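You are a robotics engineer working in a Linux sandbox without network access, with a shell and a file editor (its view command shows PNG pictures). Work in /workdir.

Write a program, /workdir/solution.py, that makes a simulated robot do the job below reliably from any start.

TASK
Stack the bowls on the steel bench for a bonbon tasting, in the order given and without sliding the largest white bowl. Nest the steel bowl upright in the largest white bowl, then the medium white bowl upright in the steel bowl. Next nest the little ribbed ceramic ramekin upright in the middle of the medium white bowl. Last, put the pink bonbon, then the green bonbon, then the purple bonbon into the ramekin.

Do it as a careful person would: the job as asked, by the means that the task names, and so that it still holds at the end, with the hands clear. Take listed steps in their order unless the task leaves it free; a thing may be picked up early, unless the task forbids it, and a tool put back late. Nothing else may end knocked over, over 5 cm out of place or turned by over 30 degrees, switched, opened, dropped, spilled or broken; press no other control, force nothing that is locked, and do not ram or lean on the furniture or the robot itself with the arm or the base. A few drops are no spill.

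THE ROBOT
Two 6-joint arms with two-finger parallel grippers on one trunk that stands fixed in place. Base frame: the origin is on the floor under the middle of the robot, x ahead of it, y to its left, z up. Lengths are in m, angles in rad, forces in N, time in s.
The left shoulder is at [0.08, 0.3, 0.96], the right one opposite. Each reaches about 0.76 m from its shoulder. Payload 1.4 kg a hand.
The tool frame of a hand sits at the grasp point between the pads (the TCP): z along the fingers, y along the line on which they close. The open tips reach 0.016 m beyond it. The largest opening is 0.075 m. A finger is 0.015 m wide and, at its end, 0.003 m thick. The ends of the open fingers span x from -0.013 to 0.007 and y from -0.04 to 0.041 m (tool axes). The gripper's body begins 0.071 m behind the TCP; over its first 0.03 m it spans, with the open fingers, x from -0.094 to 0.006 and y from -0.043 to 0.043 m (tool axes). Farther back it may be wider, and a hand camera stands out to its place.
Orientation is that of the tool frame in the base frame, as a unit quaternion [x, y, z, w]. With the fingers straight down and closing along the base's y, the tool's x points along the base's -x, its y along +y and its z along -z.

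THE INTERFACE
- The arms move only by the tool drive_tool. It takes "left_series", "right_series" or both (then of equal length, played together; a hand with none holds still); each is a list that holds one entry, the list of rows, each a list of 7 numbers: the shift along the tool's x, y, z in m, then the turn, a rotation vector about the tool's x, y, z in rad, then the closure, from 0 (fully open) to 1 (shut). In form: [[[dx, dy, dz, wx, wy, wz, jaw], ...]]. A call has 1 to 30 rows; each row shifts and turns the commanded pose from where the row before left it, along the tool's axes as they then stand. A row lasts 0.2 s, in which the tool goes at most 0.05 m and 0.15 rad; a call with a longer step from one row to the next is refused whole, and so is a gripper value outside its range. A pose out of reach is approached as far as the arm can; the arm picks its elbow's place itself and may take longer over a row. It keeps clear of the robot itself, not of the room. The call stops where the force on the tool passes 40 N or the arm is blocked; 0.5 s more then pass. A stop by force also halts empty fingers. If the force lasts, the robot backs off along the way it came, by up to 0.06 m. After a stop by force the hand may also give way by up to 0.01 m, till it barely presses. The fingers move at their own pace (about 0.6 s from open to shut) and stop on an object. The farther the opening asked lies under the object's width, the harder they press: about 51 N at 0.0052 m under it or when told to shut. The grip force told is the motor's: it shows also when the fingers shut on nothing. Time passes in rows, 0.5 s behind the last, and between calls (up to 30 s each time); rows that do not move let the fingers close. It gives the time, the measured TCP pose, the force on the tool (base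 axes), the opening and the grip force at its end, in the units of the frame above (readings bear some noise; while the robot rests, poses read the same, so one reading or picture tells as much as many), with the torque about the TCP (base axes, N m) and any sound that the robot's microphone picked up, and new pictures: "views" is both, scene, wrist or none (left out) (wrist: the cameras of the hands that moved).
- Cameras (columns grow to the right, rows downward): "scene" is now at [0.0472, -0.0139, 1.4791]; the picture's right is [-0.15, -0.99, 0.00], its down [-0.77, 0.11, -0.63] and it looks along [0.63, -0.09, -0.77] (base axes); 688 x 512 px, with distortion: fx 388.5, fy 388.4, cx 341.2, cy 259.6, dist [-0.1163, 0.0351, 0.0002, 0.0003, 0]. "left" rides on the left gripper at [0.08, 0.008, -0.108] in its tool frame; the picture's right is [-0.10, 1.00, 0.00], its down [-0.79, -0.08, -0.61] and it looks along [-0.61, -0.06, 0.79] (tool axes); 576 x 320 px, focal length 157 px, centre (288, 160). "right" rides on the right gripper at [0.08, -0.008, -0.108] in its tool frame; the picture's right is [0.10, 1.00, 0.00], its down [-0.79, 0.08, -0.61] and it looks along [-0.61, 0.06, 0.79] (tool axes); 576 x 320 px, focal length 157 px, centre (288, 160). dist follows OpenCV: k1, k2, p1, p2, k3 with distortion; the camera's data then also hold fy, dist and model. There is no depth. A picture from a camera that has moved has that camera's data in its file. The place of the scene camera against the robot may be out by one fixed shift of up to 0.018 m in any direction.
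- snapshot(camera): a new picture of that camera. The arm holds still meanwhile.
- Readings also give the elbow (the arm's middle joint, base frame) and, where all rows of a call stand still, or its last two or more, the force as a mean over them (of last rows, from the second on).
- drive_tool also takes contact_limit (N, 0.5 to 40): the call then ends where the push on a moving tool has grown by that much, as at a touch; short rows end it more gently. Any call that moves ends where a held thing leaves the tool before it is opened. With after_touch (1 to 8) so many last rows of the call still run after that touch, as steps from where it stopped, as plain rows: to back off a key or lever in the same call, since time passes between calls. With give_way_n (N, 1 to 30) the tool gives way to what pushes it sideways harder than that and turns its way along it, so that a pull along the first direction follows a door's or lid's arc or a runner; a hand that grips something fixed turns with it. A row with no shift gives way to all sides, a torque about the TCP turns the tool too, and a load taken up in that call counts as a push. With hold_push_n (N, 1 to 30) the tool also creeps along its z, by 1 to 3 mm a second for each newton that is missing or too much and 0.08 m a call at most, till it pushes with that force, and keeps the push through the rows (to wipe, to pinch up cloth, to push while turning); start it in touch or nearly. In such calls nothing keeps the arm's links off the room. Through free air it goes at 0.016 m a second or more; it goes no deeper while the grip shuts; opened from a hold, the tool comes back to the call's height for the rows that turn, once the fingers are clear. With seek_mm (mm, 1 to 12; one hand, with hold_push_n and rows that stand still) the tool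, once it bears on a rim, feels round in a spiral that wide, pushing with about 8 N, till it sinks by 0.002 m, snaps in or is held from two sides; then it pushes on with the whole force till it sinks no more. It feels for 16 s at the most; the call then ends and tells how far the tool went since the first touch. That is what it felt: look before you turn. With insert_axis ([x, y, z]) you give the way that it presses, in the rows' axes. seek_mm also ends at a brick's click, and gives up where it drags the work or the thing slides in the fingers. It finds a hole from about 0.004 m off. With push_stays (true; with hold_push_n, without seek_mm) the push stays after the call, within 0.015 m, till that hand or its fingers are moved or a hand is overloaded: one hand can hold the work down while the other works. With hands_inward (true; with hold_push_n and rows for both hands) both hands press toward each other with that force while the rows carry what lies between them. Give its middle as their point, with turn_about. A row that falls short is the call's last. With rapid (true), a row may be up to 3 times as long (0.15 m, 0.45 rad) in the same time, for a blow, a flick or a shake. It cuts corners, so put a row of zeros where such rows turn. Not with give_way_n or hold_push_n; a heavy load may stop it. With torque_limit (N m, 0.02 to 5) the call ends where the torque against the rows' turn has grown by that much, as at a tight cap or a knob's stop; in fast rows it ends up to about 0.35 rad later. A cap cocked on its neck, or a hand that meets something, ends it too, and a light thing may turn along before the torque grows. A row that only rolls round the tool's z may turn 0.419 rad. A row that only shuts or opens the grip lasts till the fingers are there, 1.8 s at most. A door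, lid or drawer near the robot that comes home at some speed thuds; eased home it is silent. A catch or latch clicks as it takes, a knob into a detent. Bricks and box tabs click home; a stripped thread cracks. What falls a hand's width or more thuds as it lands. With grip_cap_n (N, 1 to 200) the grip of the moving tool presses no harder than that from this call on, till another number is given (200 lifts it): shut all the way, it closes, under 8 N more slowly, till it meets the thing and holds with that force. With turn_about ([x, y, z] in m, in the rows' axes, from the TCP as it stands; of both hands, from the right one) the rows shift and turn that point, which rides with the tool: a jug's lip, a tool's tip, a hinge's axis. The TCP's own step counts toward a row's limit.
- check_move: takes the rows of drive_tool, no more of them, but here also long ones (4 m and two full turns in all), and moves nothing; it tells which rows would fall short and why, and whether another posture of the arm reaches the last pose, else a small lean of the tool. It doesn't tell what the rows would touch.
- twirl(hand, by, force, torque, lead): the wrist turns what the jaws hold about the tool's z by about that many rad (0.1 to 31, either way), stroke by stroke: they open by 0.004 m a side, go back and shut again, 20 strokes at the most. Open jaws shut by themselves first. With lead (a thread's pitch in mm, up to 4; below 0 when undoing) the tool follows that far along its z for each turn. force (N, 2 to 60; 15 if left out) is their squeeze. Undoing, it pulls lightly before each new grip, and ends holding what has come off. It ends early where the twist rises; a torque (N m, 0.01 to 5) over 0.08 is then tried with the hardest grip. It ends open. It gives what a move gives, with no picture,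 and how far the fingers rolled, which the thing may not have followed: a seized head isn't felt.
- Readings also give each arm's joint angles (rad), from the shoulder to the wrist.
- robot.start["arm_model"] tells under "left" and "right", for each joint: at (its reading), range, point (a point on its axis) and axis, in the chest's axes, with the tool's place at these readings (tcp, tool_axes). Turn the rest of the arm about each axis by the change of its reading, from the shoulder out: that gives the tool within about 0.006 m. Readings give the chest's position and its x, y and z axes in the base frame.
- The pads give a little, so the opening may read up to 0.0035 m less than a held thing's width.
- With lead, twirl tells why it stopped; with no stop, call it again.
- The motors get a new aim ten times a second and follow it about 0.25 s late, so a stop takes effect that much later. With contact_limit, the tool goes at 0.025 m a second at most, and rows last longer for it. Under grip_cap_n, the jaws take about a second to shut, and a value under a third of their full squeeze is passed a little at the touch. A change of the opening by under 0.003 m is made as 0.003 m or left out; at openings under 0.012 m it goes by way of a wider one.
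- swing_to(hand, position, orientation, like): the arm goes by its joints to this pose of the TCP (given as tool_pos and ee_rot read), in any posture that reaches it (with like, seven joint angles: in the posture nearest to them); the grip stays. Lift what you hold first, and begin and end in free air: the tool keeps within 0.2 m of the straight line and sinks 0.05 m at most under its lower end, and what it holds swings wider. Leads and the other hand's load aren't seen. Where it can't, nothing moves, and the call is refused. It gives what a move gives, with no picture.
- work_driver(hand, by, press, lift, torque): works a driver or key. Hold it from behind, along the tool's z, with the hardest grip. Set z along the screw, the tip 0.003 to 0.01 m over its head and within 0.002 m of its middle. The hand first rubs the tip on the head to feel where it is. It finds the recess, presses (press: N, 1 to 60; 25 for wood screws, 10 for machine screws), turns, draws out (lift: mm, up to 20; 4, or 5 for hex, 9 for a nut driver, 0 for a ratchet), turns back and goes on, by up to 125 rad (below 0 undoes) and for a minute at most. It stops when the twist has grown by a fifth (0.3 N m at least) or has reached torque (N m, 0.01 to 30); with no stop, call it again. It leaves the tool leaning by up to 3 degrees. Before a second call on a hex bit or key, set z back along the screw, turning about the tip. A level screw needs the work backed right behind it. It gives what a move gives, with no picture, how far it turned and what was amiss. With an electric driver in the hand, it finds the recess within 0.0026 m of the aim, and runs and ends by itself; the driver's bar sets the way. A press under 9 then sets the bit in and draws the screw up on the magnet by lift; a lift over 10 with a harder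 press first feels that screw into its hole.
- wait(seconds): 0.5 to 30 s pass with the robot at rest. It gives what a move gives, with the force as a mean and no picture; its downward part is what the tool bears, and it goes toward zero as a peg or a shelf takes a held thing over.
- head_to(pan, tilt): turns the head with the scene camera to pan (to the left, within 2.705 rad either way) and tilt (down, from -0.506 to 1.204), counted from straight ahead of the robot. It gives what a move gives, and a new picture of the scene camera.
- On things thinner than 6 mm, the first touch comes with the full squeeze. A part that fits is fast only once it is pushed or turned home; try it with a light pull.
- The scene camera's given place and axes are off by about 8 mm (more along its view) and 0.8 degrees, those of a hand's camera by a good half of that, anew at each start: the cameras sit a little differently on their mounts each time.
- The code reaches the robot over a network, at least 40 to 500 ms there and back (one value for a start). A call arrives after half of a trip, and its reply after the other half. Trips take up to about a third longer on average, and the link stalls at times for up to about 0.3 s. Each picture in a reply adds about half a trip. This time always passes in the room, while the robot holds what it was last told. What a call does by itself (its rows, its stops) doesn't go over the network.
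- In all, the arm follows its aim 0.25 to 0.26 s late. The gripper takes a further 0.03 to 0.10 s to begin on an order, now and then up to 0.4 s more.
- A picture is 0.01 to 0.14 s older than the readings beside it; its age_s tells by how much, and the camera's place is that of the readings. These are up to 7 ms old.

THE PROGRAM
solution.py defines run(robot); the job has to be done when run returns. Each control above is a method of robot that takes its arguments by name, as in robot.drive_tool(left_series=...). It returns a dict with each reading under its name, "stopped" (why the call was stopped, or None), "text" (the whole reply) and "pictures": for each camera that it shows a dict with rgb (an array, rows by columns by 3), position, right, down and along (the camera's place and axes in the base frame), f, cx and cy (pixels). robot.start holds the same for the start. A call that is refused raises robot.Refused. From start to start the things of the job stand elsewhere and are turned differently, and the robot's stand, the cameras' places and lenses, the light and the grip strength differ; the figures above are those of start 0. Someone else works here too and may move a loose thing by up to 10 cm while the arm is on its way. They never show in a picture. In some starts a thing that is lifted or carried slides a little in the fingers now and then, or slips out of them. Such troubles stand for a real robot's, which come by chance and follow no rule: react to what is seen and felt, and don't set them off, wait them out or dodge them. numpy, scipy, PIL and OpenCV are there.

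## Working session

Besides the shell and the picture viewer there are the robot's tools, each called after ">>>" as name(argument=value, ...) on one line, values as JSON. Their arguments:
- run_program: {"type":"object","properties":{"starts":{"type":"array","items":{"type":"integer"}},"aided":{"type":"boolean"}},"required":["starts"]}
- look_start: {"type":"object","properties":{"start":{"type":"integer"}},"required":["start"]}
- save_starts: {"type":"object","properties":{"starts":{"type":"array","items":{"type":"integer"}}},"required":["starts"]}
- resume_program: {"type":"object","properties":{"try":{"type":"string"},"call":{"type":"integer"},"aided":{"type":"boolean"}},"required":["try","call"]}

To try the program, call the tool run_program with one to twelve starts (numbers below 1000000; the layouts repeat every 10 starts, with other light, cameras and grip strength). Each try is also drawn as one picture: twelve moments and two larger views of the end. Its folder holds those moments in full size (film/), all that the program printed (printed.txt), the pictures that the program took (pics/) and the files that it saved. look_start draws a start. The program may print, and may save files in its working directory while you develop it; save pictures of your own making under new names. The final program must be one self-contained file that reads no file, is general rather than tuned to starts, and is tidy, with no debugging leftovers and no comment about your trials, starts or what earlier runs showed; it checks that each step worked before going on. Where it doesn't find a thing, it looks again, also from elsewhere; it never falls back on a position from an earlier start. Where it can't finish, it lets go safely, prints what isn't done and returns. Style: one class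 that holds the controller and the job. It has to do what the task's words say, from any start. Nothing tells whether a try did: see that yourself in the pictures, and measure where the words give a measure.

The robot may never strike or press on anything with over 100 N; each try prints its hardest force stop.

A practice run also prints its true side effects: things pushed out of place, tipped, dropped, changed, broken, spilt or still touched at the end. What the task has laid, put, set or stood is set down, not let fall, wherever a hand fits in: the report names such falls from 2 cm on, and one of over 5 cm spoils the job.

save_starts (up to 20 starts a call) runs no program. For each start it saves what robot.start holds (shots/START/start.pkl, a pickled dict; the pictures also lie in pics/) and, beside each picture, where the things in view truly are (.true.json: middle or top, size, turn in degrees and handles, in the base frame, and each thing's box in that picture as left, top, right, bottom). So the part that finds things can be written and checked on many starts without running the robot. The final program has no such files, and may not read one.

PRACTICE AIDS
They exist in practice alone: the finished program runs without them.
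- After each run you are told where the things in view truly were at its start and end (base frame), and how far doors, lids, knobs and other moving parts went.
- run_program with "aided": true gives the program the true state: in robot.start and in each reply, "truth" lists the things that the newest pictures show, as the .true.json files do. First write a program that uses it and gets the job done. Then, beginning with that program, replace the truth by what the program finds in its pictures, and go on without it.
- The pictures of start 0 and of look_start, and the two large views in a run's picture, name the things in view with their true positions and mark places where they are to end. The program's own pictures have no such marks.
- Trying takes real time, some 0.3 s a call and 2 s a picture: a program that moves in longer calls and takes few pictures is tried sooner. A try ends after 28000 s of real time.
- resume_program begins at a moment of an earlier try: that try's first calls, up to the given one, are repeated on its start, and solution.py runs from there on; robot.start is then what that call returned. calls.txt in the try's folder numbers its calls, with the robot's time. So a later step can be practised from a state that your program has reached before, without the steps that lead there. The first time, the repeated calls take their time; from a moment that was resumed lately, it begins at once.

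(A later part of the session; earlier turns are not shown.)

```bash
cd /workdir/dev; ls; wc -l src/*.py; cat build.sh; cat src/a_head.py
```

```text
an1.py
an2.py
build.sh
chk.py
col.py
crop.py
crop2.py
crop3.py
crop4.py
e1.py
e11.py
e12.py
e13.py
e14.py
e15.py
ed.py
fing.py
fric.py
gf.py
gf2.py
grips.py
held.py
hf.py
k.py
kin.py
lib.py
look.py
prof.py
prof2.py
prof3.py
prof4.py
res4.pkl
rim.py
rp.py
rp1.py
show.py
slog.py
src
src_v1
src_v2
src_v3
study.py
summ.py
t_plan.py
t_survey.py
vis.py
  431 src/a_head.py
  411 src/b_see.py
  520 src/c_act.py
   87 src/d_dev.py
   69 src/x_exp.py
   47 src/x_exp2.py
 1565 total
#!/bin/bash
cd /workdir/dev
if [ "$1" = clean ]; then cat src/a_head.py src/b_see.py src/c_act.py > ../solution.py; else cat src/a_head.py src/b_see.py src/c_act.py src/d_dev.py > ../solution.py; fi
python -m py_compile ../solution.py && wc -l ../solution.py; rm -rf ../__pycache__
"""Nests a steel bowl, a white bowl and a ramekin in a large bowl, then lays three bonbons in the ramekin.

One Kalman filter holds the places of the things together with the errors of the arms and cameras; each look fits the
things' outlines to the pictures. Grips are planned on a height map of the bench, and the soft joints are servoed to
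their aims with their friction and load allowed for.
"""
from collections import Counter
from functools import partial
from types import SimpleNamespace

import cv2
import numpy as np
from scipy.ndimage import maximum_filter, maximum_filter1d
from scipy.spatial.transform import Rotation

X, Y, Z = np.eye(3)
ZERO = np.zeros(3)
MM = 0.001
BENCH = 0.9
MAP_SIZE = np.array([1200, 2200])
SIDE = {'left': 1, 'right': -1}
OTHER = {'left': 'right', 'right': 'left'}
TRIES = 12
AIMS = 0, 0.002, -0.002, 0, 0.0035, -0.0035  # how far the aim at a bonbon is moved ahead after each miss
CLIMB = 1.5  # how steeply a load rises ahead of what is in its way
DETOUR = 4  # the cost of passing a thing on to the other hand
MARGINS = 0.003, 0.007  # the least and the wished gap between the hand and the things

# The arm: link lengths, the TCP in the last joint's axes, and for each joint the range used, its dead band and how far
# it gives per N m. Near full stretch, STRETCH is a change of the joints that hardly moves the hand.
UPPER_ARM, FOREARM, WRIST, ELBOW_OFFSET = 0.264, 0.2523, 0.074, 0.24
TCP = np.array([0.044, 0, 0.1663])
LIMITS = np.array([[-2.4, 2.4], [-1.45, 1.98], [0.61, 2.95], [-1.46, 1.46], [0.12, 3.02], [-1.98, 1.98]])
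DEAD_BAND = np.array([3, 12, 5, 4, 3.5, 2]) * 0.001
SOFTNESS = np.array([0.0125, 0.0125, 0.0125, 0.067, 0.067, 0.067])
STRETCH = np.array([0, 1, -2, 1, 0, 0])

# The hand, in tool axes: the lowest corner of a slanted finger and the edges that the hand's camera sees of one finger.
WIDEST, RELEASE = 0.075, 0.005
CORNER = np.array([0.005, 0, 0.0135])
FINGER_EDGES = (
    np.array([(6, 1.4, 10.3), (6.3, 6.1, -15.2), (5.8, 15.5, -36.1), (6.6, 21.2, -52.2)]) * MM,
    np.array([(-10.6, 0, 12.3), (-27.8, 0, -12.3), (-46.7, 0, -41.5)]) * MM,
)


def shape(profile, wall=0, floor=0, pinch=29, bite=0, play=0, hue=None, narrowest=0, aim=0, lean=90):
    """A round thing, given in mm and degrees: its outer (radius, height) from the top down and the width at which the
    fingers take it. Of a bowl also its wall and floor, how deep it is taken and how far off the middle it may be
    nested. Of a bonbon its range of hues, the narrowest good grip, how far before its middle the fingers come down,
    and the lean beyond which they meet too little of its low flanks."""
    profile = np.array(profile) * MM
    gapes, weight = ((0.046, 0.037), 0.1) if hue else ((0.032, 0.018), 2.0)
    return SimpleNamespace(profile=profile, radius=profile[:, 0].max(), height=profile[0, 1], foot=profile[-1, 0],
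                           wall=wall * MM, floor=floor * MM, pinch=pinch * MM, bite=bite * MM, play=play * MM, hue=hue,
                           narrowest=narrowest * MM, aim=aim * MM, lean=np.radians(lean), gapes=gapes, weight=weight)


LARGE, STEEL, MEDIUM, RAMEKIN = BOWLS = 'large white bowl', 'steel bowl', 'medium white bowl', 'ramekin'
PINK, GREEN, PURPLE = BONBONS = 'pink bonbon', 'green bonbon', 'purple bonbon'
SHAPES = {
    LARGE: shape([(99.6, 86), (95.3, 64.5), (89.5, 43), (84.6, 30.1), (73.5, 17.2), (60.7, 6.9), (52, 0)],
                 wall=3, floor=7),
    STEEL: shape([(85, 75), (80.4, 57), (75.8, 38), (71.6, 26.6), (62.2, 15.2), (46.2, 6.1), (42, 0)],
                 wall=2, floor=6.5, pinch=4.5, bite=14, play=4.5),
    MEDIUM: shape([(74.8, 71.5), (71.9, 53.2), (67.5, 35.5), (63.6, 24.8), (54.6, 14.2), (40, 5.7), (37, 0)],
                  wall=3, floor=7.5, pinch=5, bite=13, play=3.5),
    RAMEKIN: shape([(45, 46), (44, 20), (43, 0)], wall=4, floor=8, pinch=8, bite=13, play=2.5),
    PINK: shape([(14, 15), (14.5, 14), (14.5, 0)], hue=(327, 371), narrowest=21.5, aim=1),
    GREEN: shape([(0.5, 24), (15.2, 6), (15.2, 0)], hue=(68, 132), narrowest=25.5, aim=4.5, lean=44),
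    PURPLE: shape([(0.1, 19), (4.7, 18), (8.4, 15.6), (12.4, 10), (14.1, 5), (14.6, 0)],
                  hue=(260, 314), narrowest=25.5, aim=3, lean=30),
}
STRAY_HUE = 24, 56
STEPS = {STEEL: LARGE, MEDIUM: STEEL, RAMEKIN: MEDIUM, PINK: RAMEKIN, GREEN: RAMEKIN, PURPLE: RAMEKIN}


# Geometry. Poses are 4 x 4 matrices; these functions also take stacks of them.

def unit(v):
    return v / np.maximum(np.linalg.norm(v, axis=-1, keepdims=True), 1e-12)


def rigid(turn=ZERO, shift=ZERO):
    """The pose with this rotation vector and this origin."""
    turn, shift = np.broadcast_arrays(np.asarray(turn, float), np.asarray(shift, float))
    pose = np.zeros(turn.shape[:-1] + (4, 4))
    pose[..., :3, :3] = Rotation.from_rotvec(turn.reshape(-1, 3).copy()).as_matrix().reshape(turn.shape + (3,))
    pose[..., :3, 3] = shift
    pose[..., 3, 3] = 1
    return pose


def along(axis, amount):
    return np.multiply.outer(amount, axis)


def from_axes(x, y, z, origin):
    pose = np.eye(4)
    pose[:3] = np.array([x, y, z, origin], float).T
    pose[:3, :3] = Rotation.from_matrix(pose[:3, :3]).as_matrix()
    return pose


def inverse(pose):
    result = np.swapaxes(pose, -1, -2).copy()
    result[..., :3, 3] = -(result[..., :3, :3] @ pose[..., :3, 3:])[..., 0]
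    result[..., 3, :3] = 0
    return result


def apply(pose, points):
    return points @ np.swapaxes(pose[..., :3, :3], -1, -2) + pose[..., None, :3, 3]


def turned(pose, turn, pivot):
    """The pose after a turn about a point, both in base axes."""
    return rigid(turn, pivot) @ rigid(shift=-pivot) @ pose


def raised(pose, height):
    return rigid(shift=along(Z, height)) @ pose


def backed_off(pose, distance):
    """A hand's pose after drawing up and back within the plane between its fingers."""
    return pose @ rigid(shift=distance * unit(unit(pose[2, :3] * [1, 0, 1]) - 0.4 * Z))


def difference(a, b):
    """The turn and the shift that lead from pose a to pose b, in a's axes."""
    step = inverse(a) @ b
    return Rotation.from_matrix(step[:3, :3]).as_rotvec(), step[:3, 3]


def between(a, b, step=0.025):
    """Poses along the straight way from a to b, without a."""
    turn, shift = difference(a, b)
    count = int(max(np.linalg.norm(shift) / step, np.linalg.norm(turn) / 0.14)) + 1
    part = np.arange(1, count + 1) / count
    return a @ rigid(along(turn, part), along(shift, part))


def ring(radius, height, angles):
    radius, height, angles = np.broadcast_arrays(radius, height, angles)
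    return np.stack([radius * np.cos(angles), radius * np.sin(angles), height], -1)


def circle(count):
    return np.arange(count) * 2 * np.pi / count


def derivative(function, point):
    """A function's value and its slope along each of the point's entries."""
    values = function(point + np.vstack([np.zeros(len(point)), 1e-5 * np.eye(len(point))]))
    return values[0], np.moveaxis(values[1:] - values[0], 0, -1) / 1e-5


def cell(points):
    """The row and the column of the height map over these points."""
    index = np.clip(np.rint(points[..., :2] / MM).astype(int) + [0, MAP_SIZE[1] // 2], 0, MAP_SIZE - 1)
    return index[..., 0], index[..., 1]


def clearing_rise(poses, points, relief):
    """How far each pose has to be raised for these points to clear the height map."""
    parts = (apply(part, points) for part in np.array_split(poses, len(poses) // 1000 + 1))
    return np.concatenate([(relief[cell(part)] - part[..., 2]).max(-1) for part in parts])


# The arm and the hand.

def arm_base(hand):
    return np.array([0.06, 0.3 * SIDE[hand], 0.96])


def span(hand, points):
    return np.linalg.norm(points[..., :2] - arm_base(hand)[:2], axis=-1)


def within_reach(points):
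    return (np.minimum(span('left', points), span('right', points)) < 0.77) & (points[..., 0] > 0.4)


def outward(hand, point):
    """The level direction from an arm's base to a point."""
    return unit((point - arm_base(hand)) * [1, 1, 0])


def heading(hand, point):
    return np.arctan2(*outward(hand, point)[1::-1])


def arm_frames(hand, q):
    """The frames of shoulder, elbow, wrist, last joint and TCP at these joint angles."""
    side = SIDE[hand]
    yaw, lift, bend, pitch, swivel, roll = np.moveaxis(q, -1, 0)
    shoulder = rigid(along(Z, -side * yaw), arm_base(hand)) @ rigid(along(Y, lift), 0.02 * X)
    elbow = shoulder @ rigid(along(Y, bend - ELBOW_OFFSET), UPPER_ARM * Z)
    wrist = elbow @ rigid(along(Y, pitch + ELBOW_OFFSET), FOREARM * Z)
    last = wrist @ rigid(along(X, side * (np.pi / 2 - swivel)), WRIST * Z) @ rigid(along(Z, -side * roll))
    return shoulder, elbow, wrist, last, last @ rigid(shift=TCP)


def arm_joints(hand, pose):
    """The joint angles for a TCP pose; out of reach, the elbow's angle comes out below its range."""
    side, axes = SIDE[hand], pose[..., :3, :3]
    last = pose[..., :3, 3] - axes @ TCP - arm_base(hand)
    yaw = np.arctan2(last[..., 1], last[..., 0])
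    cos, sin = np.cos(yaw)[..., None], np.sin(yaw)[..., None]
    ahead = cos * axes[..., 0, :] + sin * axes[..., 1, :]
    across = cos * axes[..., 1, :] - sin * axes[..., 0, :]
    lean = (np.arctan2(ahead[..., 2], axes[..., 2, 2]) + 1) % (2 * np.pi) - 1
    out = np.hypot(last[..., 0], last[..., 1]) - WRIST * np.sin(lean) - 0.02
    up = last[..., 2] - WRIST * np.cos(lean)
    stretch = (out ** 2 + up ** 2 - UPPER_ARM ** 2 - FOREARM ** 2) / (2 * UPPER_ARM * FOREARM)
    bend = np.where(stretch > 1, 1 - stretch, np.arccos(np.clip(stretch, -1, 1)))
    lift = np.arctan2(out, up) - np.arctan2(FOREARM * np.sin(bend), UPPER_ARM + FOREARM * np.cos(bend))
    swivel = np.pi / 2 + side * np.arcsin(np.clip(across[..., 2], -1, 1))
    roll = -side * np.arctan2(across[..., 0], across[..., 1])
    return np.stack([-side * yaw, lift, bend + ELBOW_OFFSET, lean - lift - bend - ELBOW_OFFSET, swivel, roll], -1)


def pointing(position, yaw, pitch):
    """A TCP pose whose fingers lean out from straight down by pitch, toward this yaw, and close level."""
    return rigid(yaw * Z, position) @ rigid((np.pi - pitch) * Y)


def parking_pose(hand):
    return pointing([0.25, 0.55 * SIDE[hand], 1.1], SIDE[hand] * np.pi / 4, np.pi / 6)


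def finger_points(opening):
    """Points on the faces of both fingers, closest together near the tips."""
    z = np.array([16, 12, 8, 4, 0, -4, -8, -12, -16, -21, -26, -31, -36, -42, -48, -55, -62, -71]) * MM
    thickness = np.interp(-z, np.array([-16, 15, 36, 52]) * MM, np.array([2.5, 6, 15.5, 21]) * MM)
    under = np.minimum(0.007, CORNER.sum() - z)
    upper = -np.interp(-z, np.array([-16, 10, 22, 34, 42, 50]) * MM, np.array([8, 27, 42, 60, 75, 94]) * MM)
    faces = (0, 0), (0, 0.5), (0, 1), (0.2, 1), (0.45, 1), (0.7, 1), (1, 1), (1, 0), (0.5, 0)
    one = np.vstack([np.c_[under + a * (upper - under), opening / 2 + b * thickness, z] for a, b in faces])
    return np.vstack([one, one * [1, -1, 1]])


def camera_stalk(hand):
    """Points along the stalk of a hand's camera; the last is the middle of the camera's body."""
    return np.linspace([-0.015, 0, -0.125], [0.087, 0.009 * SIDE[hand], -0.117], 11)


def hand_points(hand, opening):
    """Points on the fingers, around the underside of the gripper's body and around its camera."""
    body = [(x, y, z) for x in (0.01, -0.04) for y in np.linspace(-0.05, 0.05, 7) for z in (-0.07, -0.087, -0.104)]
    stalk = camera_stalk(hand)[:, None] + ring(0.01, [0.008, -0.008] * 2, circle(4))
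    ball = np.vstack([ring(np.cos(a), np.sin(a), circle(8)) for a in np.linspace(-1.2, 1.2, 5)])
    return np.vstack([finger_points(opening), body, camera_stalk(hand)[-1] + 0.023 * ball, stalk.reshape(-1, 3)])


# The things.

def skin(thing):
    """Points on a thing's outside."""
    radii, heights = thing.profile[::-1].T
    return np.vstack([ring(np.interp(height, heights, radii), height, circle(16 if thing.hue else 36))
                      for height in np.linspace(0, thing.height, 7)])


def grips_on(thing):
    """The hand's poses, in the thing's axes, for taking a bowl by the side of its rim or a bonbon by its flanks, and
    their costs."""
    if thing.hue:
        down, corner, senses = -Z, 0.003 * Z - thing.aim * Y, (1,)
    else:
        (radius, height), (lower_radius, lower_height) = thing.profile[:2]
        down, senses = unit(np.array([lower_radius - radius, 0, lower_height - height])), (1, -1)
        corner = np.array([radius - thing.wall / 2, 0, height]) + thing.bite * down
    poses, costs = [], []
    for pitch in np.radians(np.arange(24 if thing.hue else 28, 65, 4)):
        cos, sin = np.cos(pitch), np.sin(pitch)
        overhang = thing.bite * sin / cos - min(thing.bite * cos / sin, 0.015 * cos)
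        for sense in senses:
            x, z = sin * down - cos * sense * Y, cos * down + sin * sense * Y
            poses.append(from_axes(x, np.cross(z, x), z, corner + 0.4 * overhang * sense * Y) @ rigid(shift=-CORNER))
            costs.append((max(pitch - thing.lean, 0) / 0.09) ** 2)
    return np.array(poses), np.array(costs)


def outline(thing, eye, step):
    """Points and tangents of a thing's silhouette and a bowl's rim as seen from the eye, all in the thing's axes."""
    profile, facing = thing.profile, np.arctan2(eye[1], eye[0])
    slope = np.diff(profile[:, 0]) / np.diff(profile[:, 1])
    grazing = np.arccos(np.clip((profile[:-1, 0] + slope * (eye[2] - profile[:-1, 1])) / np.hypot(*eye[:2]), -1, 1))
    curves = []
    if thing.wall:
        from_above = eye[2] > thing.height + 0.004
        angles = np.linspace(-1, 1, 61) * (np.pi if from_above else grazing[0])
        inner_edge = np.clip(2 * np.cos(angles) + 0.5, 0, 1) * from_above
        curves.append(ring(thing.radius - thing.wall * inner_edge, thing.height, facing + angles))
    corners = np.array([(angle, *profile[i + end]) for i, angle in enumerate(grazing) for end in (0, 1)])
    grazed = np.flatnonzero(np.sin(corners[:, 0]) > 1e-6)
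    if len(grazed):
        corners = corners[max(grazed[0] - 1, 0):grazed[-1] + 2]
        place = np.linspace(0, len(corners) - 1, 8 * len(corners))
        angle, radius, height = (np.interp(place, np.arange(len(corners)), column) for column in corners.T)
        curves += [ring(radius, height, facing + sense * angle) for sense in (1, -1)]
    points, tangents = sample(curves, step)
    clear_of_shadow = points[:, 2] > 0.11 * thing.height
    return points[clear_of_shadow], tangents[clear_of_shadow]


def sample(curves, step):
    """Evenly spaced points on some polylines, and the tangents there."""
    points, tangents = [np.zeros((0, 3))], [np.zeros((0, 3))]
    for curve in curves:
        length = np.r_[0, np.cumsum(np.linalg.norm(np.diff(curve, axis=0), axis=1))]
        place = np.arange(step / 2, length[-1], step)
        behind, here, ahead = (np.stack([np.interp(place + shift, length, column) for column in curve.T], -1)
                               for shift in (-MM, 0, MM))
        points.append(here)
        tangents.append(unit(ahead - behind))
    return np.vstack(points), np.vstack(tangents)


def behind_wall(thing, points, eye):
    """Which points a bowl hides from the eye, all in the bowl's axes."""
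    sight = unit(eye - points)
    nearest = -((points - Z * thing.height / 2) * sight).sum(1)
    reach = np.maximum(nearest[:, None] + np.linspace(-1.15, 1.15, 40) * thing.radius, 0)
    ray = points[:, None] + np.minimum(reach, np.linalg.norm(eye - points, axis=1)[:, None])[..., None] * sight[:, None]
    wall = np.interp(ray[..., 2], thing.profile[::-1, 1], thing.profile[::-1, 0], left=0)
    inside = np.hypot(ray[..., 0], ray[..., 1]) < wall
    below_rim = ray[:, 1:, 2] + ray[:, :-1, 2] < 2 * thing.height + 0.002
    return ((inside[:, 1:] != inside[:, :-1]) & below_rim).any(1)


def top_heights(thing, margin):
    """The height of a thing's upper surface at each mm from its axis, widened by the margin."""
    radius, (outer, height) = np.arange(0, thing.radius + margin + 2 * MM, MM), thing.profile.T
    if thing.hue:
        top = np.interp(radius, outer[:-1], height[:-1])
    else:
        top = np.maximum(np.interp(radius, outer[::-1] - thing.wall, height[::-1]), thing.floor)
    top[radius > thing.radius] = -1
    return maximum_filter1d(top, 2 * round(margin / MM) + 1)


# The pictures.

def make_view(camera, picture):
    """A picture with its lens, its gradients, its hues and the distance to the nearest edge of each direction."""
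    rgb = picture['rgb'].astype(np.float32)
    soft = cv2.GaussianBlur(16 * np.sqrt(rgb + 8), (0, 0), 0.8)
    dx, dy = cv2.Sobel(soft, -1, 1, 0) / 8, cv2.Sobel(soft, -1, 0, 1) / 8
    xx, yy, xy = (dx * dx).mean(-1), (dy * dy).mean(-1), (dx * dy).mean(-1)
    strength, normal = np.sqrt(xx + yy), np.arctan2(2 * xy, xx - yy) / 2
    grain = max(np.percentile(strength, 30), 0.25)
    edges = cv2.Canny(*((40 * strength * part(normal)).astype(np.int16) for part in (np.cos, np.sin)),
                      80 * grain, 160 * grain, L2gradient=True) > 0
    distance = [cv2.distanceTransform((~edges | (np.abs(np.sin(normal - angle)) > 0.34)).astype(np.uint8),
                                      cv2.DIST_L2, 3) for angle in circle(12) / 2]
    grey = rgb.mean(-1)
    light = (grey >= np.percentile(grey, 50)) & (rgb.max(-1) < 250)
    white = np.median(rgb[light] / grey[light][:, None], axis=0) if light.any() else np.ones(3, np.float32)
    hsv = cv2.cvtColor(cv2.GaussianBlur(rgb, (0, 0), 0.7) / white / 255, cv2.COLOR_RGB2HSV)
    patches = {name: blobs(hsv, *SHAPES[name].hue) for name in BONBONS}
    patches[PINK] = [blob for blob in patches[PINK] if blob.saturation < 0.5]
    return SimpleNamespace(
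        camera=camera, size=np.array(rgb.shape[1::-1]), dx=dx, dy=dy, grain=grain, distance=np.array(distance),
        hsv=hsv, blobs=patches,
        focal=np.array([picture['f'], picture.get('fy', picture['f'])]),
        centre=np.array([picture['cx'], picture['cy']]), dist=np.array(picture.get('dist', np.zeros(5)), float))


def camera_pose(picture):
    return from_axes(picture['right'], picture['down'], picture['along'], picture['position'])


def to_pixels(view, points):
    flat = points[..., :2] / np.maximum(points[..., 2:], MM)
    square = np.minimum(flat[..., :1] ** 2 + flat[..., 1:] ** 2, 3)
    return flat * (1 + view.dist[0] * square + view.dist[1] * square ** 2) * view.focal + view.centre


def to_ray(view, pixel):
    flat = cv2.undistortPoints(((pixel - view.centre) / view.focal).reshape(1, 1, 2), np.eye(3), view.dist)
    return np.r_[flat.ravel(), 1]


def edge_distance(view, pixels, normals):
    """How far each pixel lies from an edge with about this normal."""
    direction = np.rint(np.arctan2(normals[..., 1], normals[..., 0]) * 12 / np.pi).astype(int) % 12
    index = np.clip(np.rint(pixels).astype(int), 0, view.size - 1)
    return view.distance[direction, index[..., 1], index[..., 0]]


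def nearest_edges(view, pixels, normals, reach):
    """For each pixel the offset along its normal to the best edge within reach, and that edge's clarity (0 to 1)."""
    offsets = np.arange(-reach, reach + 0.1, 0.5)
    line = (pixels[:, None] + offsets[:, None] * normals[:, None]).astype(np.float32)
    dx, dy = (cv2.remap(image, line[..., 0], line[..., 1], cv2.INTER_CUBIC) for image in (view.dx, view.dy))
    nx, ny = normals.T[:, :, None, None]
    across, lengthwise = (np.sqrt((part ** 2).mean(-1)) for part in (dx * nx + dy * ny, dx * ny - dy * nx))
    before, here, after = across[:, :-2], across[:, 1:-1], across[:, 2:]
    clarity = np.maximum(across - 1.5 * lengthwise - view.grain, 0)[:, 1:-1] * (here >= np.maximum(before, after))
    best = np.arange(len(pixels)), np.argmax(np.sqrt(clarity) * np.exp(-(offsets[1:-1] / reach) ** 2 * 2), axis=1)
    fine = 0.25 * (before - after)[best] / np.minimum((before + after - 2 * here)[best], -1e-6)
    return offsets[1:-1][best[1]] + np.clip(fine, -0.5, 0.5), clarity[best] / (clarity[best] + 3 * view.grain)


def patch(pixels):
    """The middle and the area of the hull of some pixels."""
    moments = cv2.moments(cv2.convexHull(pixels.astype(np.float32)))
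    if moments['m00'] < 1:
        return pixels.mean(0), 1.0
    return np.array([moments['m10'], moments['m01']]) / moments['m00'], moments['m00']


def blobs(hsv, low, high):
    """The patches with hues in this range, less their pale reflections, each with its middle, area and saturation."""
    hues, saturation, value = np.moveaxis(hsv, -1, 0)
    mask = ((hues - low) % 360 < high - low) & (saturation > 0.19) & (saturation * value > 0.018)
    mask = cv2.morphologyEx(mask.astype(np.uint8), cv2.MORPH_OPEN, np.ones((3, 3), np.uint8))
    count, labels, boxes, _ = cv2.connectedComponentsWithStats(mask)
    found = []
    for label in range(1, count):
        left, top, width, height, size = boxes[label]
        if size >= 12:
            box = np.s_[top:top + height, left:left + width]
            own = labels[box] == label
            typical = np.median(saturation[box][own])
            middle, area = patch(np.argwhere(own & (saturation[box] > 0.78 * typical))[:, ::-1] + [left, top])
            found.append(SimpleNamespace(middle=middle, area=area + 2 * area ** 0.5, saturation=typical))
    return found
```

```bash
cd /workdir/dev; cat src/c_act.py | head -480
```

```text
    def snapshot(self, camera):
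        picture = self.robot.snapshot(camera=camera)['pictures'][camera]
        if camera in SIDE:
            return make_view(camera + ' camera', picture)
        self.frames[camera].before = camera_pose(picture)
        return make_view(camera, picture)

    def turn_head(self, pan):
        """Turns the head; most of the scene camera's error goes along with it."""
        if pan != self.head:
            self.head = pan
            self.robot.head_to(pan=pan, tilt=0.75)
            self.read(self.robot.wait(seconds=0.5))
            self.doubt('scene', 0.002, 0.002)

    def scan(self, pan):
        self.turn_head(pan)
        view = self.snapshot('scene')
        self.find_missing([view], self.find_on_bench)
        self.find_strays(view)
        self.turn_head(0)

    def peer(self, hand, pose, find):
        """Searches from this pose of a hand, if the hands are empty."""
        if not any(map(self.held, SIDE)):
            self.travel(hand, pose)
            self.find_missing([self.snapshot('scene'), self.snapshot(hand)], find)
            self.park(hand)

    def survey(self):
        """Looks for all that is not known: straight ahead, down into the bowls with a hand rolled so that its camera
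        sees steeply, with the head turned, and with each hand's camera along the bench."""
        self.scan(0)
        if self.missing(self.handled) and LARGE in self.frames:
            above = self.place_of(LARGE) + 0.19 * Z
            hand = min(SIDE, key=lambda hand: span(hand, above))
            pose = pointing(above - 0.02 * outward(hand, above), heading(hand, above), 0.6)
            self.peer(hand, pose @ rigid(SIDE[hand] * np.pi / 2 * Z), self.find_in_bowls)
        for pan in 0.4, -0.4:
            if self.missing():
                self.scan(pan)
        for hand, side in SIDE.items():
            if self.missing():
                self.peer(hand, pointing([0.52, 0.3 * side, 1.1], -0.5 * side, 0.7), self.find_on_bench)
        for name in self.missing(self.laid) if RAMEKIN in self.frames else ():
            print(f'The {name} is not seen; it was let go in the {RAMEKIN} and shows nowhere else.')
            self.nest(name, RAMEKIN, -0.022 * X, 0.004)

    def look(self, hand, needed):
        """Updates all from the scene camera and this hand's camera, and checks that the needed thing is in its place.
        Another thing that is not seen on the bench is sought there, and else taken to be hidden."""
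        views = [self.snapshot('scene'), self.snapshot(hand)]
        verdicts = self.update(views, [hand] * (not self.arms[hand].calibrated))
        if needed and (verdicts[needed].gone or not verdicts[needed].cameras and not any(map(self.held, SIDE))):
            self.forget(needed)
            raise RuntimeError(f'The {needed} is not seen where it was expected.')
        for name in self.contents(None):
            if verdicts[name].gone:
                frame, before = self.frames.pop(name), (self.state.copy(), self.covariance.copy())
                self.find_on_bench(views[:1], name)
                if name not in self.frames:
                    self.frames[name], (self.state, self.covariance) = frame, before
        return verdicts

    # Moving.

    def joints_for(self, hand, poses):
        """The joint readings at which the hand truly has these poses."""
        error = self.state[self.slot[hand]]
        return arm_joints(hand, poses @ inverse(rigid(error[:3], error[3:]))) - self.state[self.slot[hand + ' joints']]

    def slack(self, hand, poses):
        """How far the joints stay from the ends of their ranges."""
        q = self.joints_for(hand, poses)
        return np.minimum(q - LIMITS[:, 0], LIMITS[:, 1] - q).min(-1)

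    def in_hand(self, hand):
        """The pose of what a hand holds, in the hand's axes."""
        return inverse(self.pose(hand)) @ self.pose(self.held(hand))

    def leaned(self, hand, pose):
        """The pose, with the hand leaned out no more than it takes to reach it; what it holds keeps its place."""
        held = self.held(hand)
        pivot = pose @ self.in_hand(hand) @ rigid(shift=SHAPES[held].height / 2 * Z) if held else pose
        turns = along(np.cross(outward(hand, pose[:3, 3]), Z), np.radians(np.arange(0, 45, 0.5)))
        options = turned(pose, turns, pivot[:3, 3])
        return options[np.argmax(np.minimum(self.slack(hand, options), 0))]

    def swing(self, hand, q):
        """Sends the arm to these joint angles outright, after which its commanded pose is known."""
        pose = self.arms[hand].command = arm_frames(hand, q)[-1]
        self.read(self.robot.swing_to(hand=hand, position=pose[:3, 3].tolist(), like=np.insert(q, 2, 0).tolist(),
                                      orientation=Rotation.from_matrix(pose[:3, :3]).as_quat().tolist()))

    def send(self, hand, poses, **options):
        """Leads the commanded pose through these poses, one row each."""
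        arm, rows = self.arms[hand], []
        for pose in poses:
            for part in between(arm.command, pose, 0.045):
                turn, shift = difference(arm.command, part)
                rows.append([*shift.tolist(), *turn.tolist(), arm.closure])
                arm.command = part
        for first in range(0, len(rows), 30):
            reply = self.robot.drive_tool(views='none', **{hand + '_series': [rows[first:first + 30]]}, **options)
            self.read(reply)
            trouble = reply['stopped'] or next((key for key in reply if 'out of reach' in key), None)
            if trouble:
                self.swing(hand, np.clip(arm.q + arm.bias, *LIMITS.T))
                raise RuntimeError(f'The {hand} arm stopped: {trouble}')

    def drive(self, hand, goals, pace):
        """Moves through these joint readings. The command leads each moving joint by its dead band, and every joint
        by its bias, which is learnt from where the joints come to rest."""
        arm = self.arms[hand]
        start, sense, commands = arm.q, np.zeros(6), []
        for goal in goals:
            turn, shift = difference(arm_frames(hand, start)[-1], arm_frames(hand, goal)[-1])
            length = max(np.linalg.norm(shift), np.linalg.norm(turn) / 4, np.abs(goal - start).max() / 6)
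            sense = np.where(np.abs(goal - start) > 0.0015, np.sign(goal - start), sense)
            commands += list(np.linspace(start, goal, int(length / pace) + 2)[1:] + arm.bias + DEAD_BAND * sense)
            start = goal
        arm.parked = False
        self.send(hand, arm_frames(hand, np.array(commands + commands[-1:]))[-1])
        arm.bias = arm.bias + 0.5 * (goals[-1] - arm.q)

    def follow(self, hand, poses, pace, corrections):
        """Takes the hand through these true poses, then corrects what is left of the error. The shoulder has the
        widest dead band, so the elbow and the wrist make up for its small errors."""
        arm = self.arms[hand]
        goals = [np.clip(self.joints_for(hand, self.leaned(hand, pose)), *LIMITS.T) for pose in poses]
        self.drive(hand, goals, pace)
        for _ in range(corrections):
            turn, shift = difference(*arm_frames(hand, np.array([arm.q, goals[-1]]))[-1])
            if np.linalg.norm(shift) < 0.0015 and np.linalg.norm(turn) < 0.018:
                break
            self.drive(hand, [goals[-1] + np.clip((arm.q - goals[-1])[1], -0.005, 0.005) * STRETCH], pace)

    def move(self, hand, pose, corrections, pace=0.01):
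        self.follow(hand, between(self.pose(hand), pose), pace, corrections)

    def travel(self, hand, goal, come_down=True):
        """Goes up, across and down to the goal, clear of all that is or may be on the bench. An empty hand stays
        high; a load is carried low and rises only where something is in its way."""
        start, body, held = self.pose(hand), hand_points(hand, self.arms[hand].opening), self.held(hand)
        relief = np.maximum(self.relief(0.012), BENCH + max([0] + [SHAPES[name].height for name in self.missing()]))
        path = np.array([start, *between(start, goal, 0.02)])
        if held:
            body = np.vstack([body, apply(self.in_hand(hand), skin(SHAPES[held]))])
        else:
            path[:, 2, 3] = path[:, 2, 3].max()
        apart = np.linalg.norm(path[:, None, :2, 3] - path[:, :2, 3], axis=-1)
        for _ in range(3):
            rise = clearing_rise(np.array([self.leaned(hand, pose) for pose in path]), body, relief) + 0.013
            path[:, 2, 3] += np.maximum((rise - (CLIMB if held else 0) * apart).max(1), 0)
        down = between(path[-1], goal) if come_down else []
        self.follow(hand, [*between(start, path[0]), *path[1:], *down], 0.025, 0)

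    def set_jaws(self, hand, opening, **options):
        arm = self.arms[hand]
        arm.closure = float(np.clip(1 - opening / WIDEST, 0, 1))
        self.send(hand, [arm.command], **options)

    def ease(self, hand, bias):
        """Lets the arm rest where it is, without pressing."""
        arm = self.arms[hand]
        arm.bias = bias
        self.send(hand, [arm_frames(hand, arm.q + bias)[-1]] * 2)

    def touch_down(self, hand, pose):
        """Lowers the fingertips on to the bench at this pose and leaves them pressing lightly, straight down."""
        arm = self.arms[hand]
        self.move(hand, raised(pose, 0.006), 2)
        bias = arm.bias
        self.move(hand, raised(pose, -0.005), 0)
        self.ease(hand, bias - self.sag(hand, CORNER, 1.3))
        arm.bias = bias

    def let_go(self, hand, opening):
        """Opens the fingers. With half the bias for the load, the joints' friction holds the hand still both before
        and after."""
        self.ease(hand, self.arms[hand].bias / 2)
        self.set_jaws(hand, opening)
        self.arms[hand].bias = np.zeros(6)

    def park(self, hand):
        if not self.arms[hand].parked:
            self.travel(hand, parking_pose(hand))
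            self.arms[hand].parked = True

    def clear_view(self):
        """Brings both hands from in front of the bench to the sides."""
        up = [[0, 0, -0.04, 0, 0, 0, 0]] * 2
        self.read(self.robot.drive_tool(left_series=[up], right_series=[up], views='none'))
        for hand, arm in self.arms.items():
            self.swing(hand, arm_joints(hand, parking_pose(hand)))
            arm.parked = True

    def calibrate(self, hand):
        """Finds where a hand and its camera truly are by a look at the bowls and at its own fingers."""
        self.park(OTHER[hand])
        self.set_jaws(hand, WIDEST)
        for distance, height in (0.2, 0.18), (0.26, 0.16), (0.15, 0.21):
            foot = self.place_of(LARGE)
            self.travel(hand, pointing(foot - distance * outward(hand, foot) + height * Z, heading(hand, foot), 0.6))
            if hand + ' camera' in self.look(hand, LARGE)[LARGE].cameras:
                self.arms[hand].calibrated = True
                return
        raise RuntimeError(f"The {hand} hand's camera does not find the {LARGE}.")

    # Planning.

    def relief(self, margin):
        """A height map of the bench in cells of a mm, with all things that are in no hand widened by the margin."""
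        heights = np.zeros(MAP_SIZE, np.float32)
        things = [(SHAPES[name], self.pose(name)) for name in self.known() if not self.carried(name)]
        for thing, pose in things + [(SHAPES[PINK], rigid(shift=place)) for place in self.strays]:
            top = top_heights(thing, margin)
            dx, dy = np.mgrid[-len(top):len(top) + 1, -len(top):len(top) + 1]
            own = top[np.minimum(np.rint(np.hypot(dx, dy)).astype(int), len(top) - 1)]
            own += pose[2, 3] - BENCH + (pose[2, 0] * dx + pose[2, 1] * dy) * MM
            row, column = cell(apply(pose, Z[None] * thing.height)[0])
            cells = np.clip(row + dx, 0, MAP_SIZE[0] - 1), np.clip(column + dy, 0, MAP_SIZE[1] - 1)
            heights[cells] = np.maximum(heights[cells], own)
        return heights + BENCH

    def strain(self, hand, poses):
        """A cost for poses near the arm's limits or with the wrist in the scene camera's way."""
        slack = self.slack(hand, poses)
        eye, tips, wrist = self.place_of('scene'), poses[..., :3, 3], apply(poses, -TCP[None])[..., 0, :]
        aside = np.linalg.norm(np.cross(wrist - eye, unit(tips - eye)), axis=-1)
        return np.where(slack > 0, 0.15 / (np.abs(slack) + 0.1), np.inf) + np.maximum(1 - aside / 0.12, 0)

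    def rate_takes(self, hand, pose, grips, gape):
        """For each grip its best heading on the thing at this pose: the costs and the grips so turned."""
        options = rigid(along(Z, circle(72))) @ grips[:, None]
        poses = pose @ options
        cost = self.strain(hand, poses)
        able, body = np.isfinite(cost), hand_points(hand, gape)
        tight, loose = (np.maximum(clearing_rise(poses[able], body, self.relief(margin)), 0) for margin in MARGINS)
        cost[able] += np.where(tight > 0.004, np.inf, tight / MM) + np.minimum(loose / 0.01, 3)
        best = np.arange(len(grips)), cost.argmin(1)
        return cost[best], options[best]

    def slots(self, name, target):
        """Offsets from the seat at which a thing may be set down, with their costs. A bowl may go a little aside to
        leave the outer finger more room. The bonbons lie side by side, the first two at the ramekin's far side."""
        if not isinstance(target, str):
            return ZERO[None], np.zeros(1)
        if name in BOWLS:
            return np.vstack([ZERO, ring(SHAPES[name].play, 0, circle(8))]), np.r_[0, [0.5] * 8]
        seat, offsets = self.seat(target), np.mgrid[-7:8, -7:8, :1].reshape(3, -1).T * 0.003
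        offsets = offsets[np.linalg.norm(offsets, axis=1) < 0.023]
        cost = np.zeros(len(offsets))
        for other in set(self.contents(target)) - {name}:
            cost += np.maximum(0.034 - np.linalg.norm((seat + offsets - self.place_of(other))[:, :2], axis=1), 0) / 0.0015
        if name != BONBONS[-1]:
            away = outward(min(SIDE, key=lambda hand: span(hand, seat)), seat)
            cost += np.hypot(offsets @ away - 0.015, np.abs(offsets @ np.cross(Z, away)) - 0.017) / 0.002
        best = np.argsort(cost)[:30]
        return offsets[best], cost[best] - cost.min()

    def rate_lays(self, hand, name, target, grips):
        """For each grip the best way to set the thing down: the costs and its poses at release, seen from the seat."""
        thing, seat = SHAPES[name], self.seat(target)
        offsets, offset_cost = self.slots(name, target)
        tilts = np.radians([-16, -8, 0, 3, 6, 10, 16, 24] if name in BOWLS else [-10, 0, 7, 14, 21, 28, 35, 42])
        drop = thing.foot * np.abs(np.sin(tilts))
        releases = rigid(along(np.cross(outward(hand, seat), Z), tilts), offsets[:, None] + along(Z, drop))
        releases = releases[:, :, None] @ rigid(along(Z, circle(60)))
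        base_cost = offset_cost[:, None, None] + np.abs(tilts[:, None]) * (12 if name in BOWLS else 4)
        base_cost, drop = (np.broadcast_to(part, releases.shape[:3]).ravel() for part in (base_cost, drop[:, None]))
        releases = releases.reshape(-1, 4, 4)
        tight, loose = (self.relief(margin) for margin in MARGINS)
        costs, best = np.full(len(grips), np.inf), np.zeros_like(grips)
        for i, grip in enumerate(grips):
            body = hand_points(hand, thing.pinch + RELEASE)
            if name in BONBONS:
                body = np.vstack([body, apply(inverse(grip), skin(thing) * [0.8, 0.8, 1])])
            poses = rigid(shift=seat) @ releases @ grip
            able = np.flatnonzero(self.slack(hand, poses) > 0)
            if len(able):
                rise = np.maximum(clearing_rise(poses[able], body, tight), 0)
                poses = raised(poses[able], rise)
                fall = rise + drop[able]
                cost = base_cost[able] + (fall / 0.008) ** 2 + (np.maximum(fall - 0.018, 0) / 0.005) ** 2
                cost += self.strain(hand, poses)
                cost += np.clip(clearing_rise(poses, body, loose) / 0.008, 0, 2)
                cost[fall > (0.02 if name in BOWLS and isinstance(target, str) else 0.04)] = np.inf
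                choice = cost.argmin()
                costs[i], best[i] = cost[choice], raised(releases[able[choice]], rise[choice])
        return costs, best

    def free_spot(self, name, hands):
        """A free place on the bench, among the places where things have stood, that these hands reach best."""
        grid = np.stack(np.meshgrid(np.arange(0.4, 0.8, 0.01), np.arange(-0.6, 0.6, 0.01), [BENCH]), -1).reshape(-1, 3)
        bench = cv2.convexHull(np.array(self.footprints, np.float32)[:, :2].copy())
        room = np.array([cv2.pointPolygonTest(bench, tuple(point[:2]), True) for point in grid]) - SHAPES[name].foot
        gap = self.gap_around(grid, name)
        for place in self.strays:
            gap = np.minimum(gap, np.linalg.norm(grid - place, axis=1) - SHAPES[name].radius - 0.015)
        cost = np.maximum(np.max([span(hand, grid) for hand in hands], axis=0), 0.56)
        cost += 2 * np.maximum(0.045 - gap, 0) + np.maximum(0.03 - room, 0) / 2
        cost += 100 * (np.maximum(0.012 - gap, 0) + np.maximum(0.005 - room, 0))
        return grid[cost.argmin()]

    def plan(self, name):
        """The hand, the grip, the opening and the goal for the next move of a thing. Where the hand that can take it
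        reaches the target badly, the goal is a spot on the bench from which the other hand takes it on."""
        thing, target, spot = SHAPES[name], STEPS[name], self.free_spot(name, SIDE)
        grips, lean = grips_on(thing)
        direct = {hand: lean + self.rate_lays(hand, name, target, grips)[0] for hand in SIDE}
        ways = [(direct[hand], hand, target) for hand in SIDE]
        for hand in SIDE if name not in self.passed_on and self.gap_around(spot, name) > 0.01 else ():
            onward = self.rate_takes(OTHER[hand], rigid(shift=spot), grips, thing.gapes[0])[0] + direct[OTHER[hand]]
            ways.append((lean + self.rate_lays(hand, name, spot, grips)[0] + onward.min() + DETOUR, hand, spot))
        plans = []
        for extra, gape in zip((0, 3), thing.gapes):
            takes = {hand: self.rate_takes(hand, self.pose(name), grips, gape) for hand in SIDE}
            for cost, hand, goal in ways:
                cost = cost + takes[hand][0] + extra
                plans.append((cost.min(), hand, takes[hand][1][cost.argmin()], gape, goal))
        cost, *best = min(plans, key=lambda plan: plan[0])
        if not np.isfinite(cost):
            self.forget(name)
            raise RuntimeError(f'No grip reaches the {name}.')
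        return best

    # The job.

    def holds(self, hand):
        """Whether the fingers press on something other than each other."""
        return self.arms[hand].squeeze > 0.8 and self.arms[hand].opening > 0.0011

    def check_grip(self, hand):
        if not self.holds(hand):
            raise RuntimeError(f'The {hand} hand does not hold the {self.held(hand)}.')

    def sag(self, hand, point, weight):
        """The bias of the joints that bears this weight at a point in the hand's axes."""
        slope = derivative(lambda q: apply(arm_frames(hand, q)[-1], point[None])[..., 0, 2], self.arms[hand].q)[1]
        return SOFTNESS * slope * weight

    def close_in(self, hand, name, grip):
        """Brings the open fingers around a thing, looking again on the way."""
        self.travel(hand, backed_off(self.pose(name) @ grip, 0.07))
        self.look(hand, name)
        self.move(hand, backed_off(self.pose(name) @ grip, 0.03), 1, 0.015)
        self.look(hand, name)
        for _ in range(3):
            if name in BOWLS:
                self.move(hand, self.pose(name) @ grip, 3)
            else:
                self.touch_down(hand, self.pose(name) @ grip)
            self.look(hand, name)
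            miss = self.place_of(hand) - (self.pose(name) @ grip)[:3, 3]
            if np.linalg.norm(miss * [1, 1, 1 if name in BOWLS else 0.4]) < 0.0025:
                break
        if np.linalg.norm(miss) > 0.008:
            raise RuntimeError(f'The {hand} hand does not get down to the {name}.')

    def pinch(self, hand, narrowest):
        """Closes on a bonbon anew and a mm farther each time, until the fingers feel it: they move in steps of 3 mm,
        and a step that goes deep would crack it. Where they drag on the bench, the arm eases off."""
        arm = self.arms[hand]
        for opening in np.arange(0.031, narrowest, -MM):
            self.set_jaws(hand, opening, grip_cap_n=2)
            if arm.opening > opening + 0.002:
                self.ease(hand, arm.bias)
            if arm.squeeze > 2.2 and arm.opening < opening + 0.002:
                return True
            self.set_jaws(hand, opening + 0.005)
        return False

    def clamp(self, hand, width):
        """Shuts on a bowl's wall."""
        self.set_jaws(hand, 0)
        return self.holds(hand) and self.arms[hand].opening < width + 0.004

    def take(self, hand, name, grip, gape):
        """Picks a thing up, and checks that it has come along. After each miss a bonbon is aimed at differently, and
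        a narrower grip will do, for it may lie on its side."""
        arm, thing, misses = self.arms[hand], SHAPES[name], self.misses[name]
        if name in BONBONS:
            grip = rigid(shift=AIMS[misses % len(AIMS)] * unit(grip[:3, 2] * [1, 1, 0])) @ grip
        self.set_jaws(hand, gape, grip_cap_n=200)
        self.close_in(hand, name, grip)
        self.misses[name] += 1
        narrowest = max(thing.narrowest - 0.002 * max(misses - 1, 0), 0.0145)
        if not (self.clamp(hand, thing.pinch) if name in BOWLS else self.pinch(hand, narrowest)):
            self.let_go(hand, gape)
            self.doubt(name, 0, np.array([0.005, 0.005, 0]))
            raise RuntimeError(f'The {hand} hand has no good grip on the {name}.')
        self.handled.add(name)
        self.laid.discard(name)
        aside = difference(self.pose(name) @ grip, self.pose(hand))[1] * Y
        self.attach(name, hand, np.eye(4), rigid(shift=aside) @ inverse(self.pose(hand)) @ self.pose(name))
        self.doubt(name, 0.05 * (name in BOWLS), 0.003)
        arm.bias = arm.bias + self.sag(hand, self.in_hand(hand)[:3, 3], thing.weight)
        self.move(hand, raised(self.pose(hand), 0.025 if name in BOWLS else 0.018), 1)
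        self.check_grip(hand)
        self.look(hand, None)
        self.misses[name] = misses

    def release_pose(self, hand, target):
        """The pose, seen from the seat, at which to let go of the thing as it is held; None if there is none."""
        cost, releases = self.rate_lays(hand, self.held(hand), target, inverse(self.in_hand(hand))[None])
        return releases[0] if np.isfinite(cost[0]) else None

    def lay(self, hand, target):
        """Sets the thing in the hand down in a bowl or on the bench, draws back, and checks that it is there."""
        arm, name = self.arms[hand], self.held(hand)

        def goal(height):
            self.check_grip(hand)
            if release is None:
                raise RuntimeError(f'The {name} cannot be set down there as it is held.')
            return raised(rigid(shift=self.seat(target)) @ release @ inverse(self.in_hand(hand)), height)

        release = self.release_pose(hand, target)
        self.travel(hand, goal(0), come_down=False)
        for most in 1, 0.04, 0.014:
            height = min(most, self.pose(hand)[2, 3] - goal(0)[2, 3])
            if most < 1:
                self.move(hand, goal(height), 2)
            self.look(hand, target if isinstance(target, str) else None)
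            if most > 0.02:
                release = self.release_pose(hand, target)
                self.move(hand, goal(height), 1)
        self.move(hand, goal(0.0015), 2, 0.005)
        self.check_grip(hand)
        self.let_go(hand, max(SHAPES[name].pinch, arm.opening) + RELEASE)
        if isinstance(target, str):
            self.nest(name, target, self.place_of(name) - self.place_of(target), 0.004)
            self.laid |= {name} & set(BONBONS)
        else:
            self.stand(name, self.place_of(name), 0.005)
        self.move(hand, backed_off(self.pose(hand), 0.06 if name in BOWLS else 0.09), 0)
        self.look(hand, name)

    def is_done(self, name):
        """Whether a thing is in its bowl and, if it is a bowl that is still empty, upright and in the middle."""
        if name not in self.contents(STEPS[name]):
            return False
        offset = np.linalg.norm((self.place_of(name) - self.place_of(STEPS[name]))[:2])
        return name in BONBONS or bool(self.contents(name)) or offset < 0.013 and self.pose(name)[2, 2] > np.cos(0.16)

    def steps_left(self):
        return [name for name in STEPS if not self.is_done(name)]

    def put_down(self, hand):
        self.lay(hand, self.free_spot(self.held(hand), [hand]))

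    def advance(self, name):
        """Moves a thing once: into its bowl, or to where the other hand can go on with it. A thing that is still in
        a hand goes on to its bowl if it can, and else back on the bench."""
        target = STEPS[name]
        for hand in filter(self.held, SIDE):
            direct = self.held(hand) == name and target in self.frames and self.release_pose(hand, target) is not None
            return self.lay(hand, target) if direct else self.put_down(hand)
        if self.missing([name, target]):
            raise RuntimeError(f"Not found: {', '.join(self.missing([name, target]))}.")
        hand, grip, gape, goal = self.plan(name)
        while not self.arms[hand].calibrated:
            self.calibrate(hand)
            hand, grip, gape, goal = self.plan(name)
        self.park(OTHER[hand])
        self.take(hand, name, grip, gape)
        self.lay(hand, goal)
        if goal is not target:
            self.passed_on.add(name)

    def withdraw(self):
        """Opens, draws back and parks each hand that does not hold a thing; what a hand has lost is forgotten."""
        for hand, arm in self.arms.items():
            if self.held(hand) and not self.holds(hand):
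                self.forget(self.held(hand))
            if not arm.parked and not self.held(hand):
                self.let_go(hand, arm.opening + RELEASE)
                self.move(hand, backed_off(self.pose(hand), 0.04), 0)
                self.park(hand)
```

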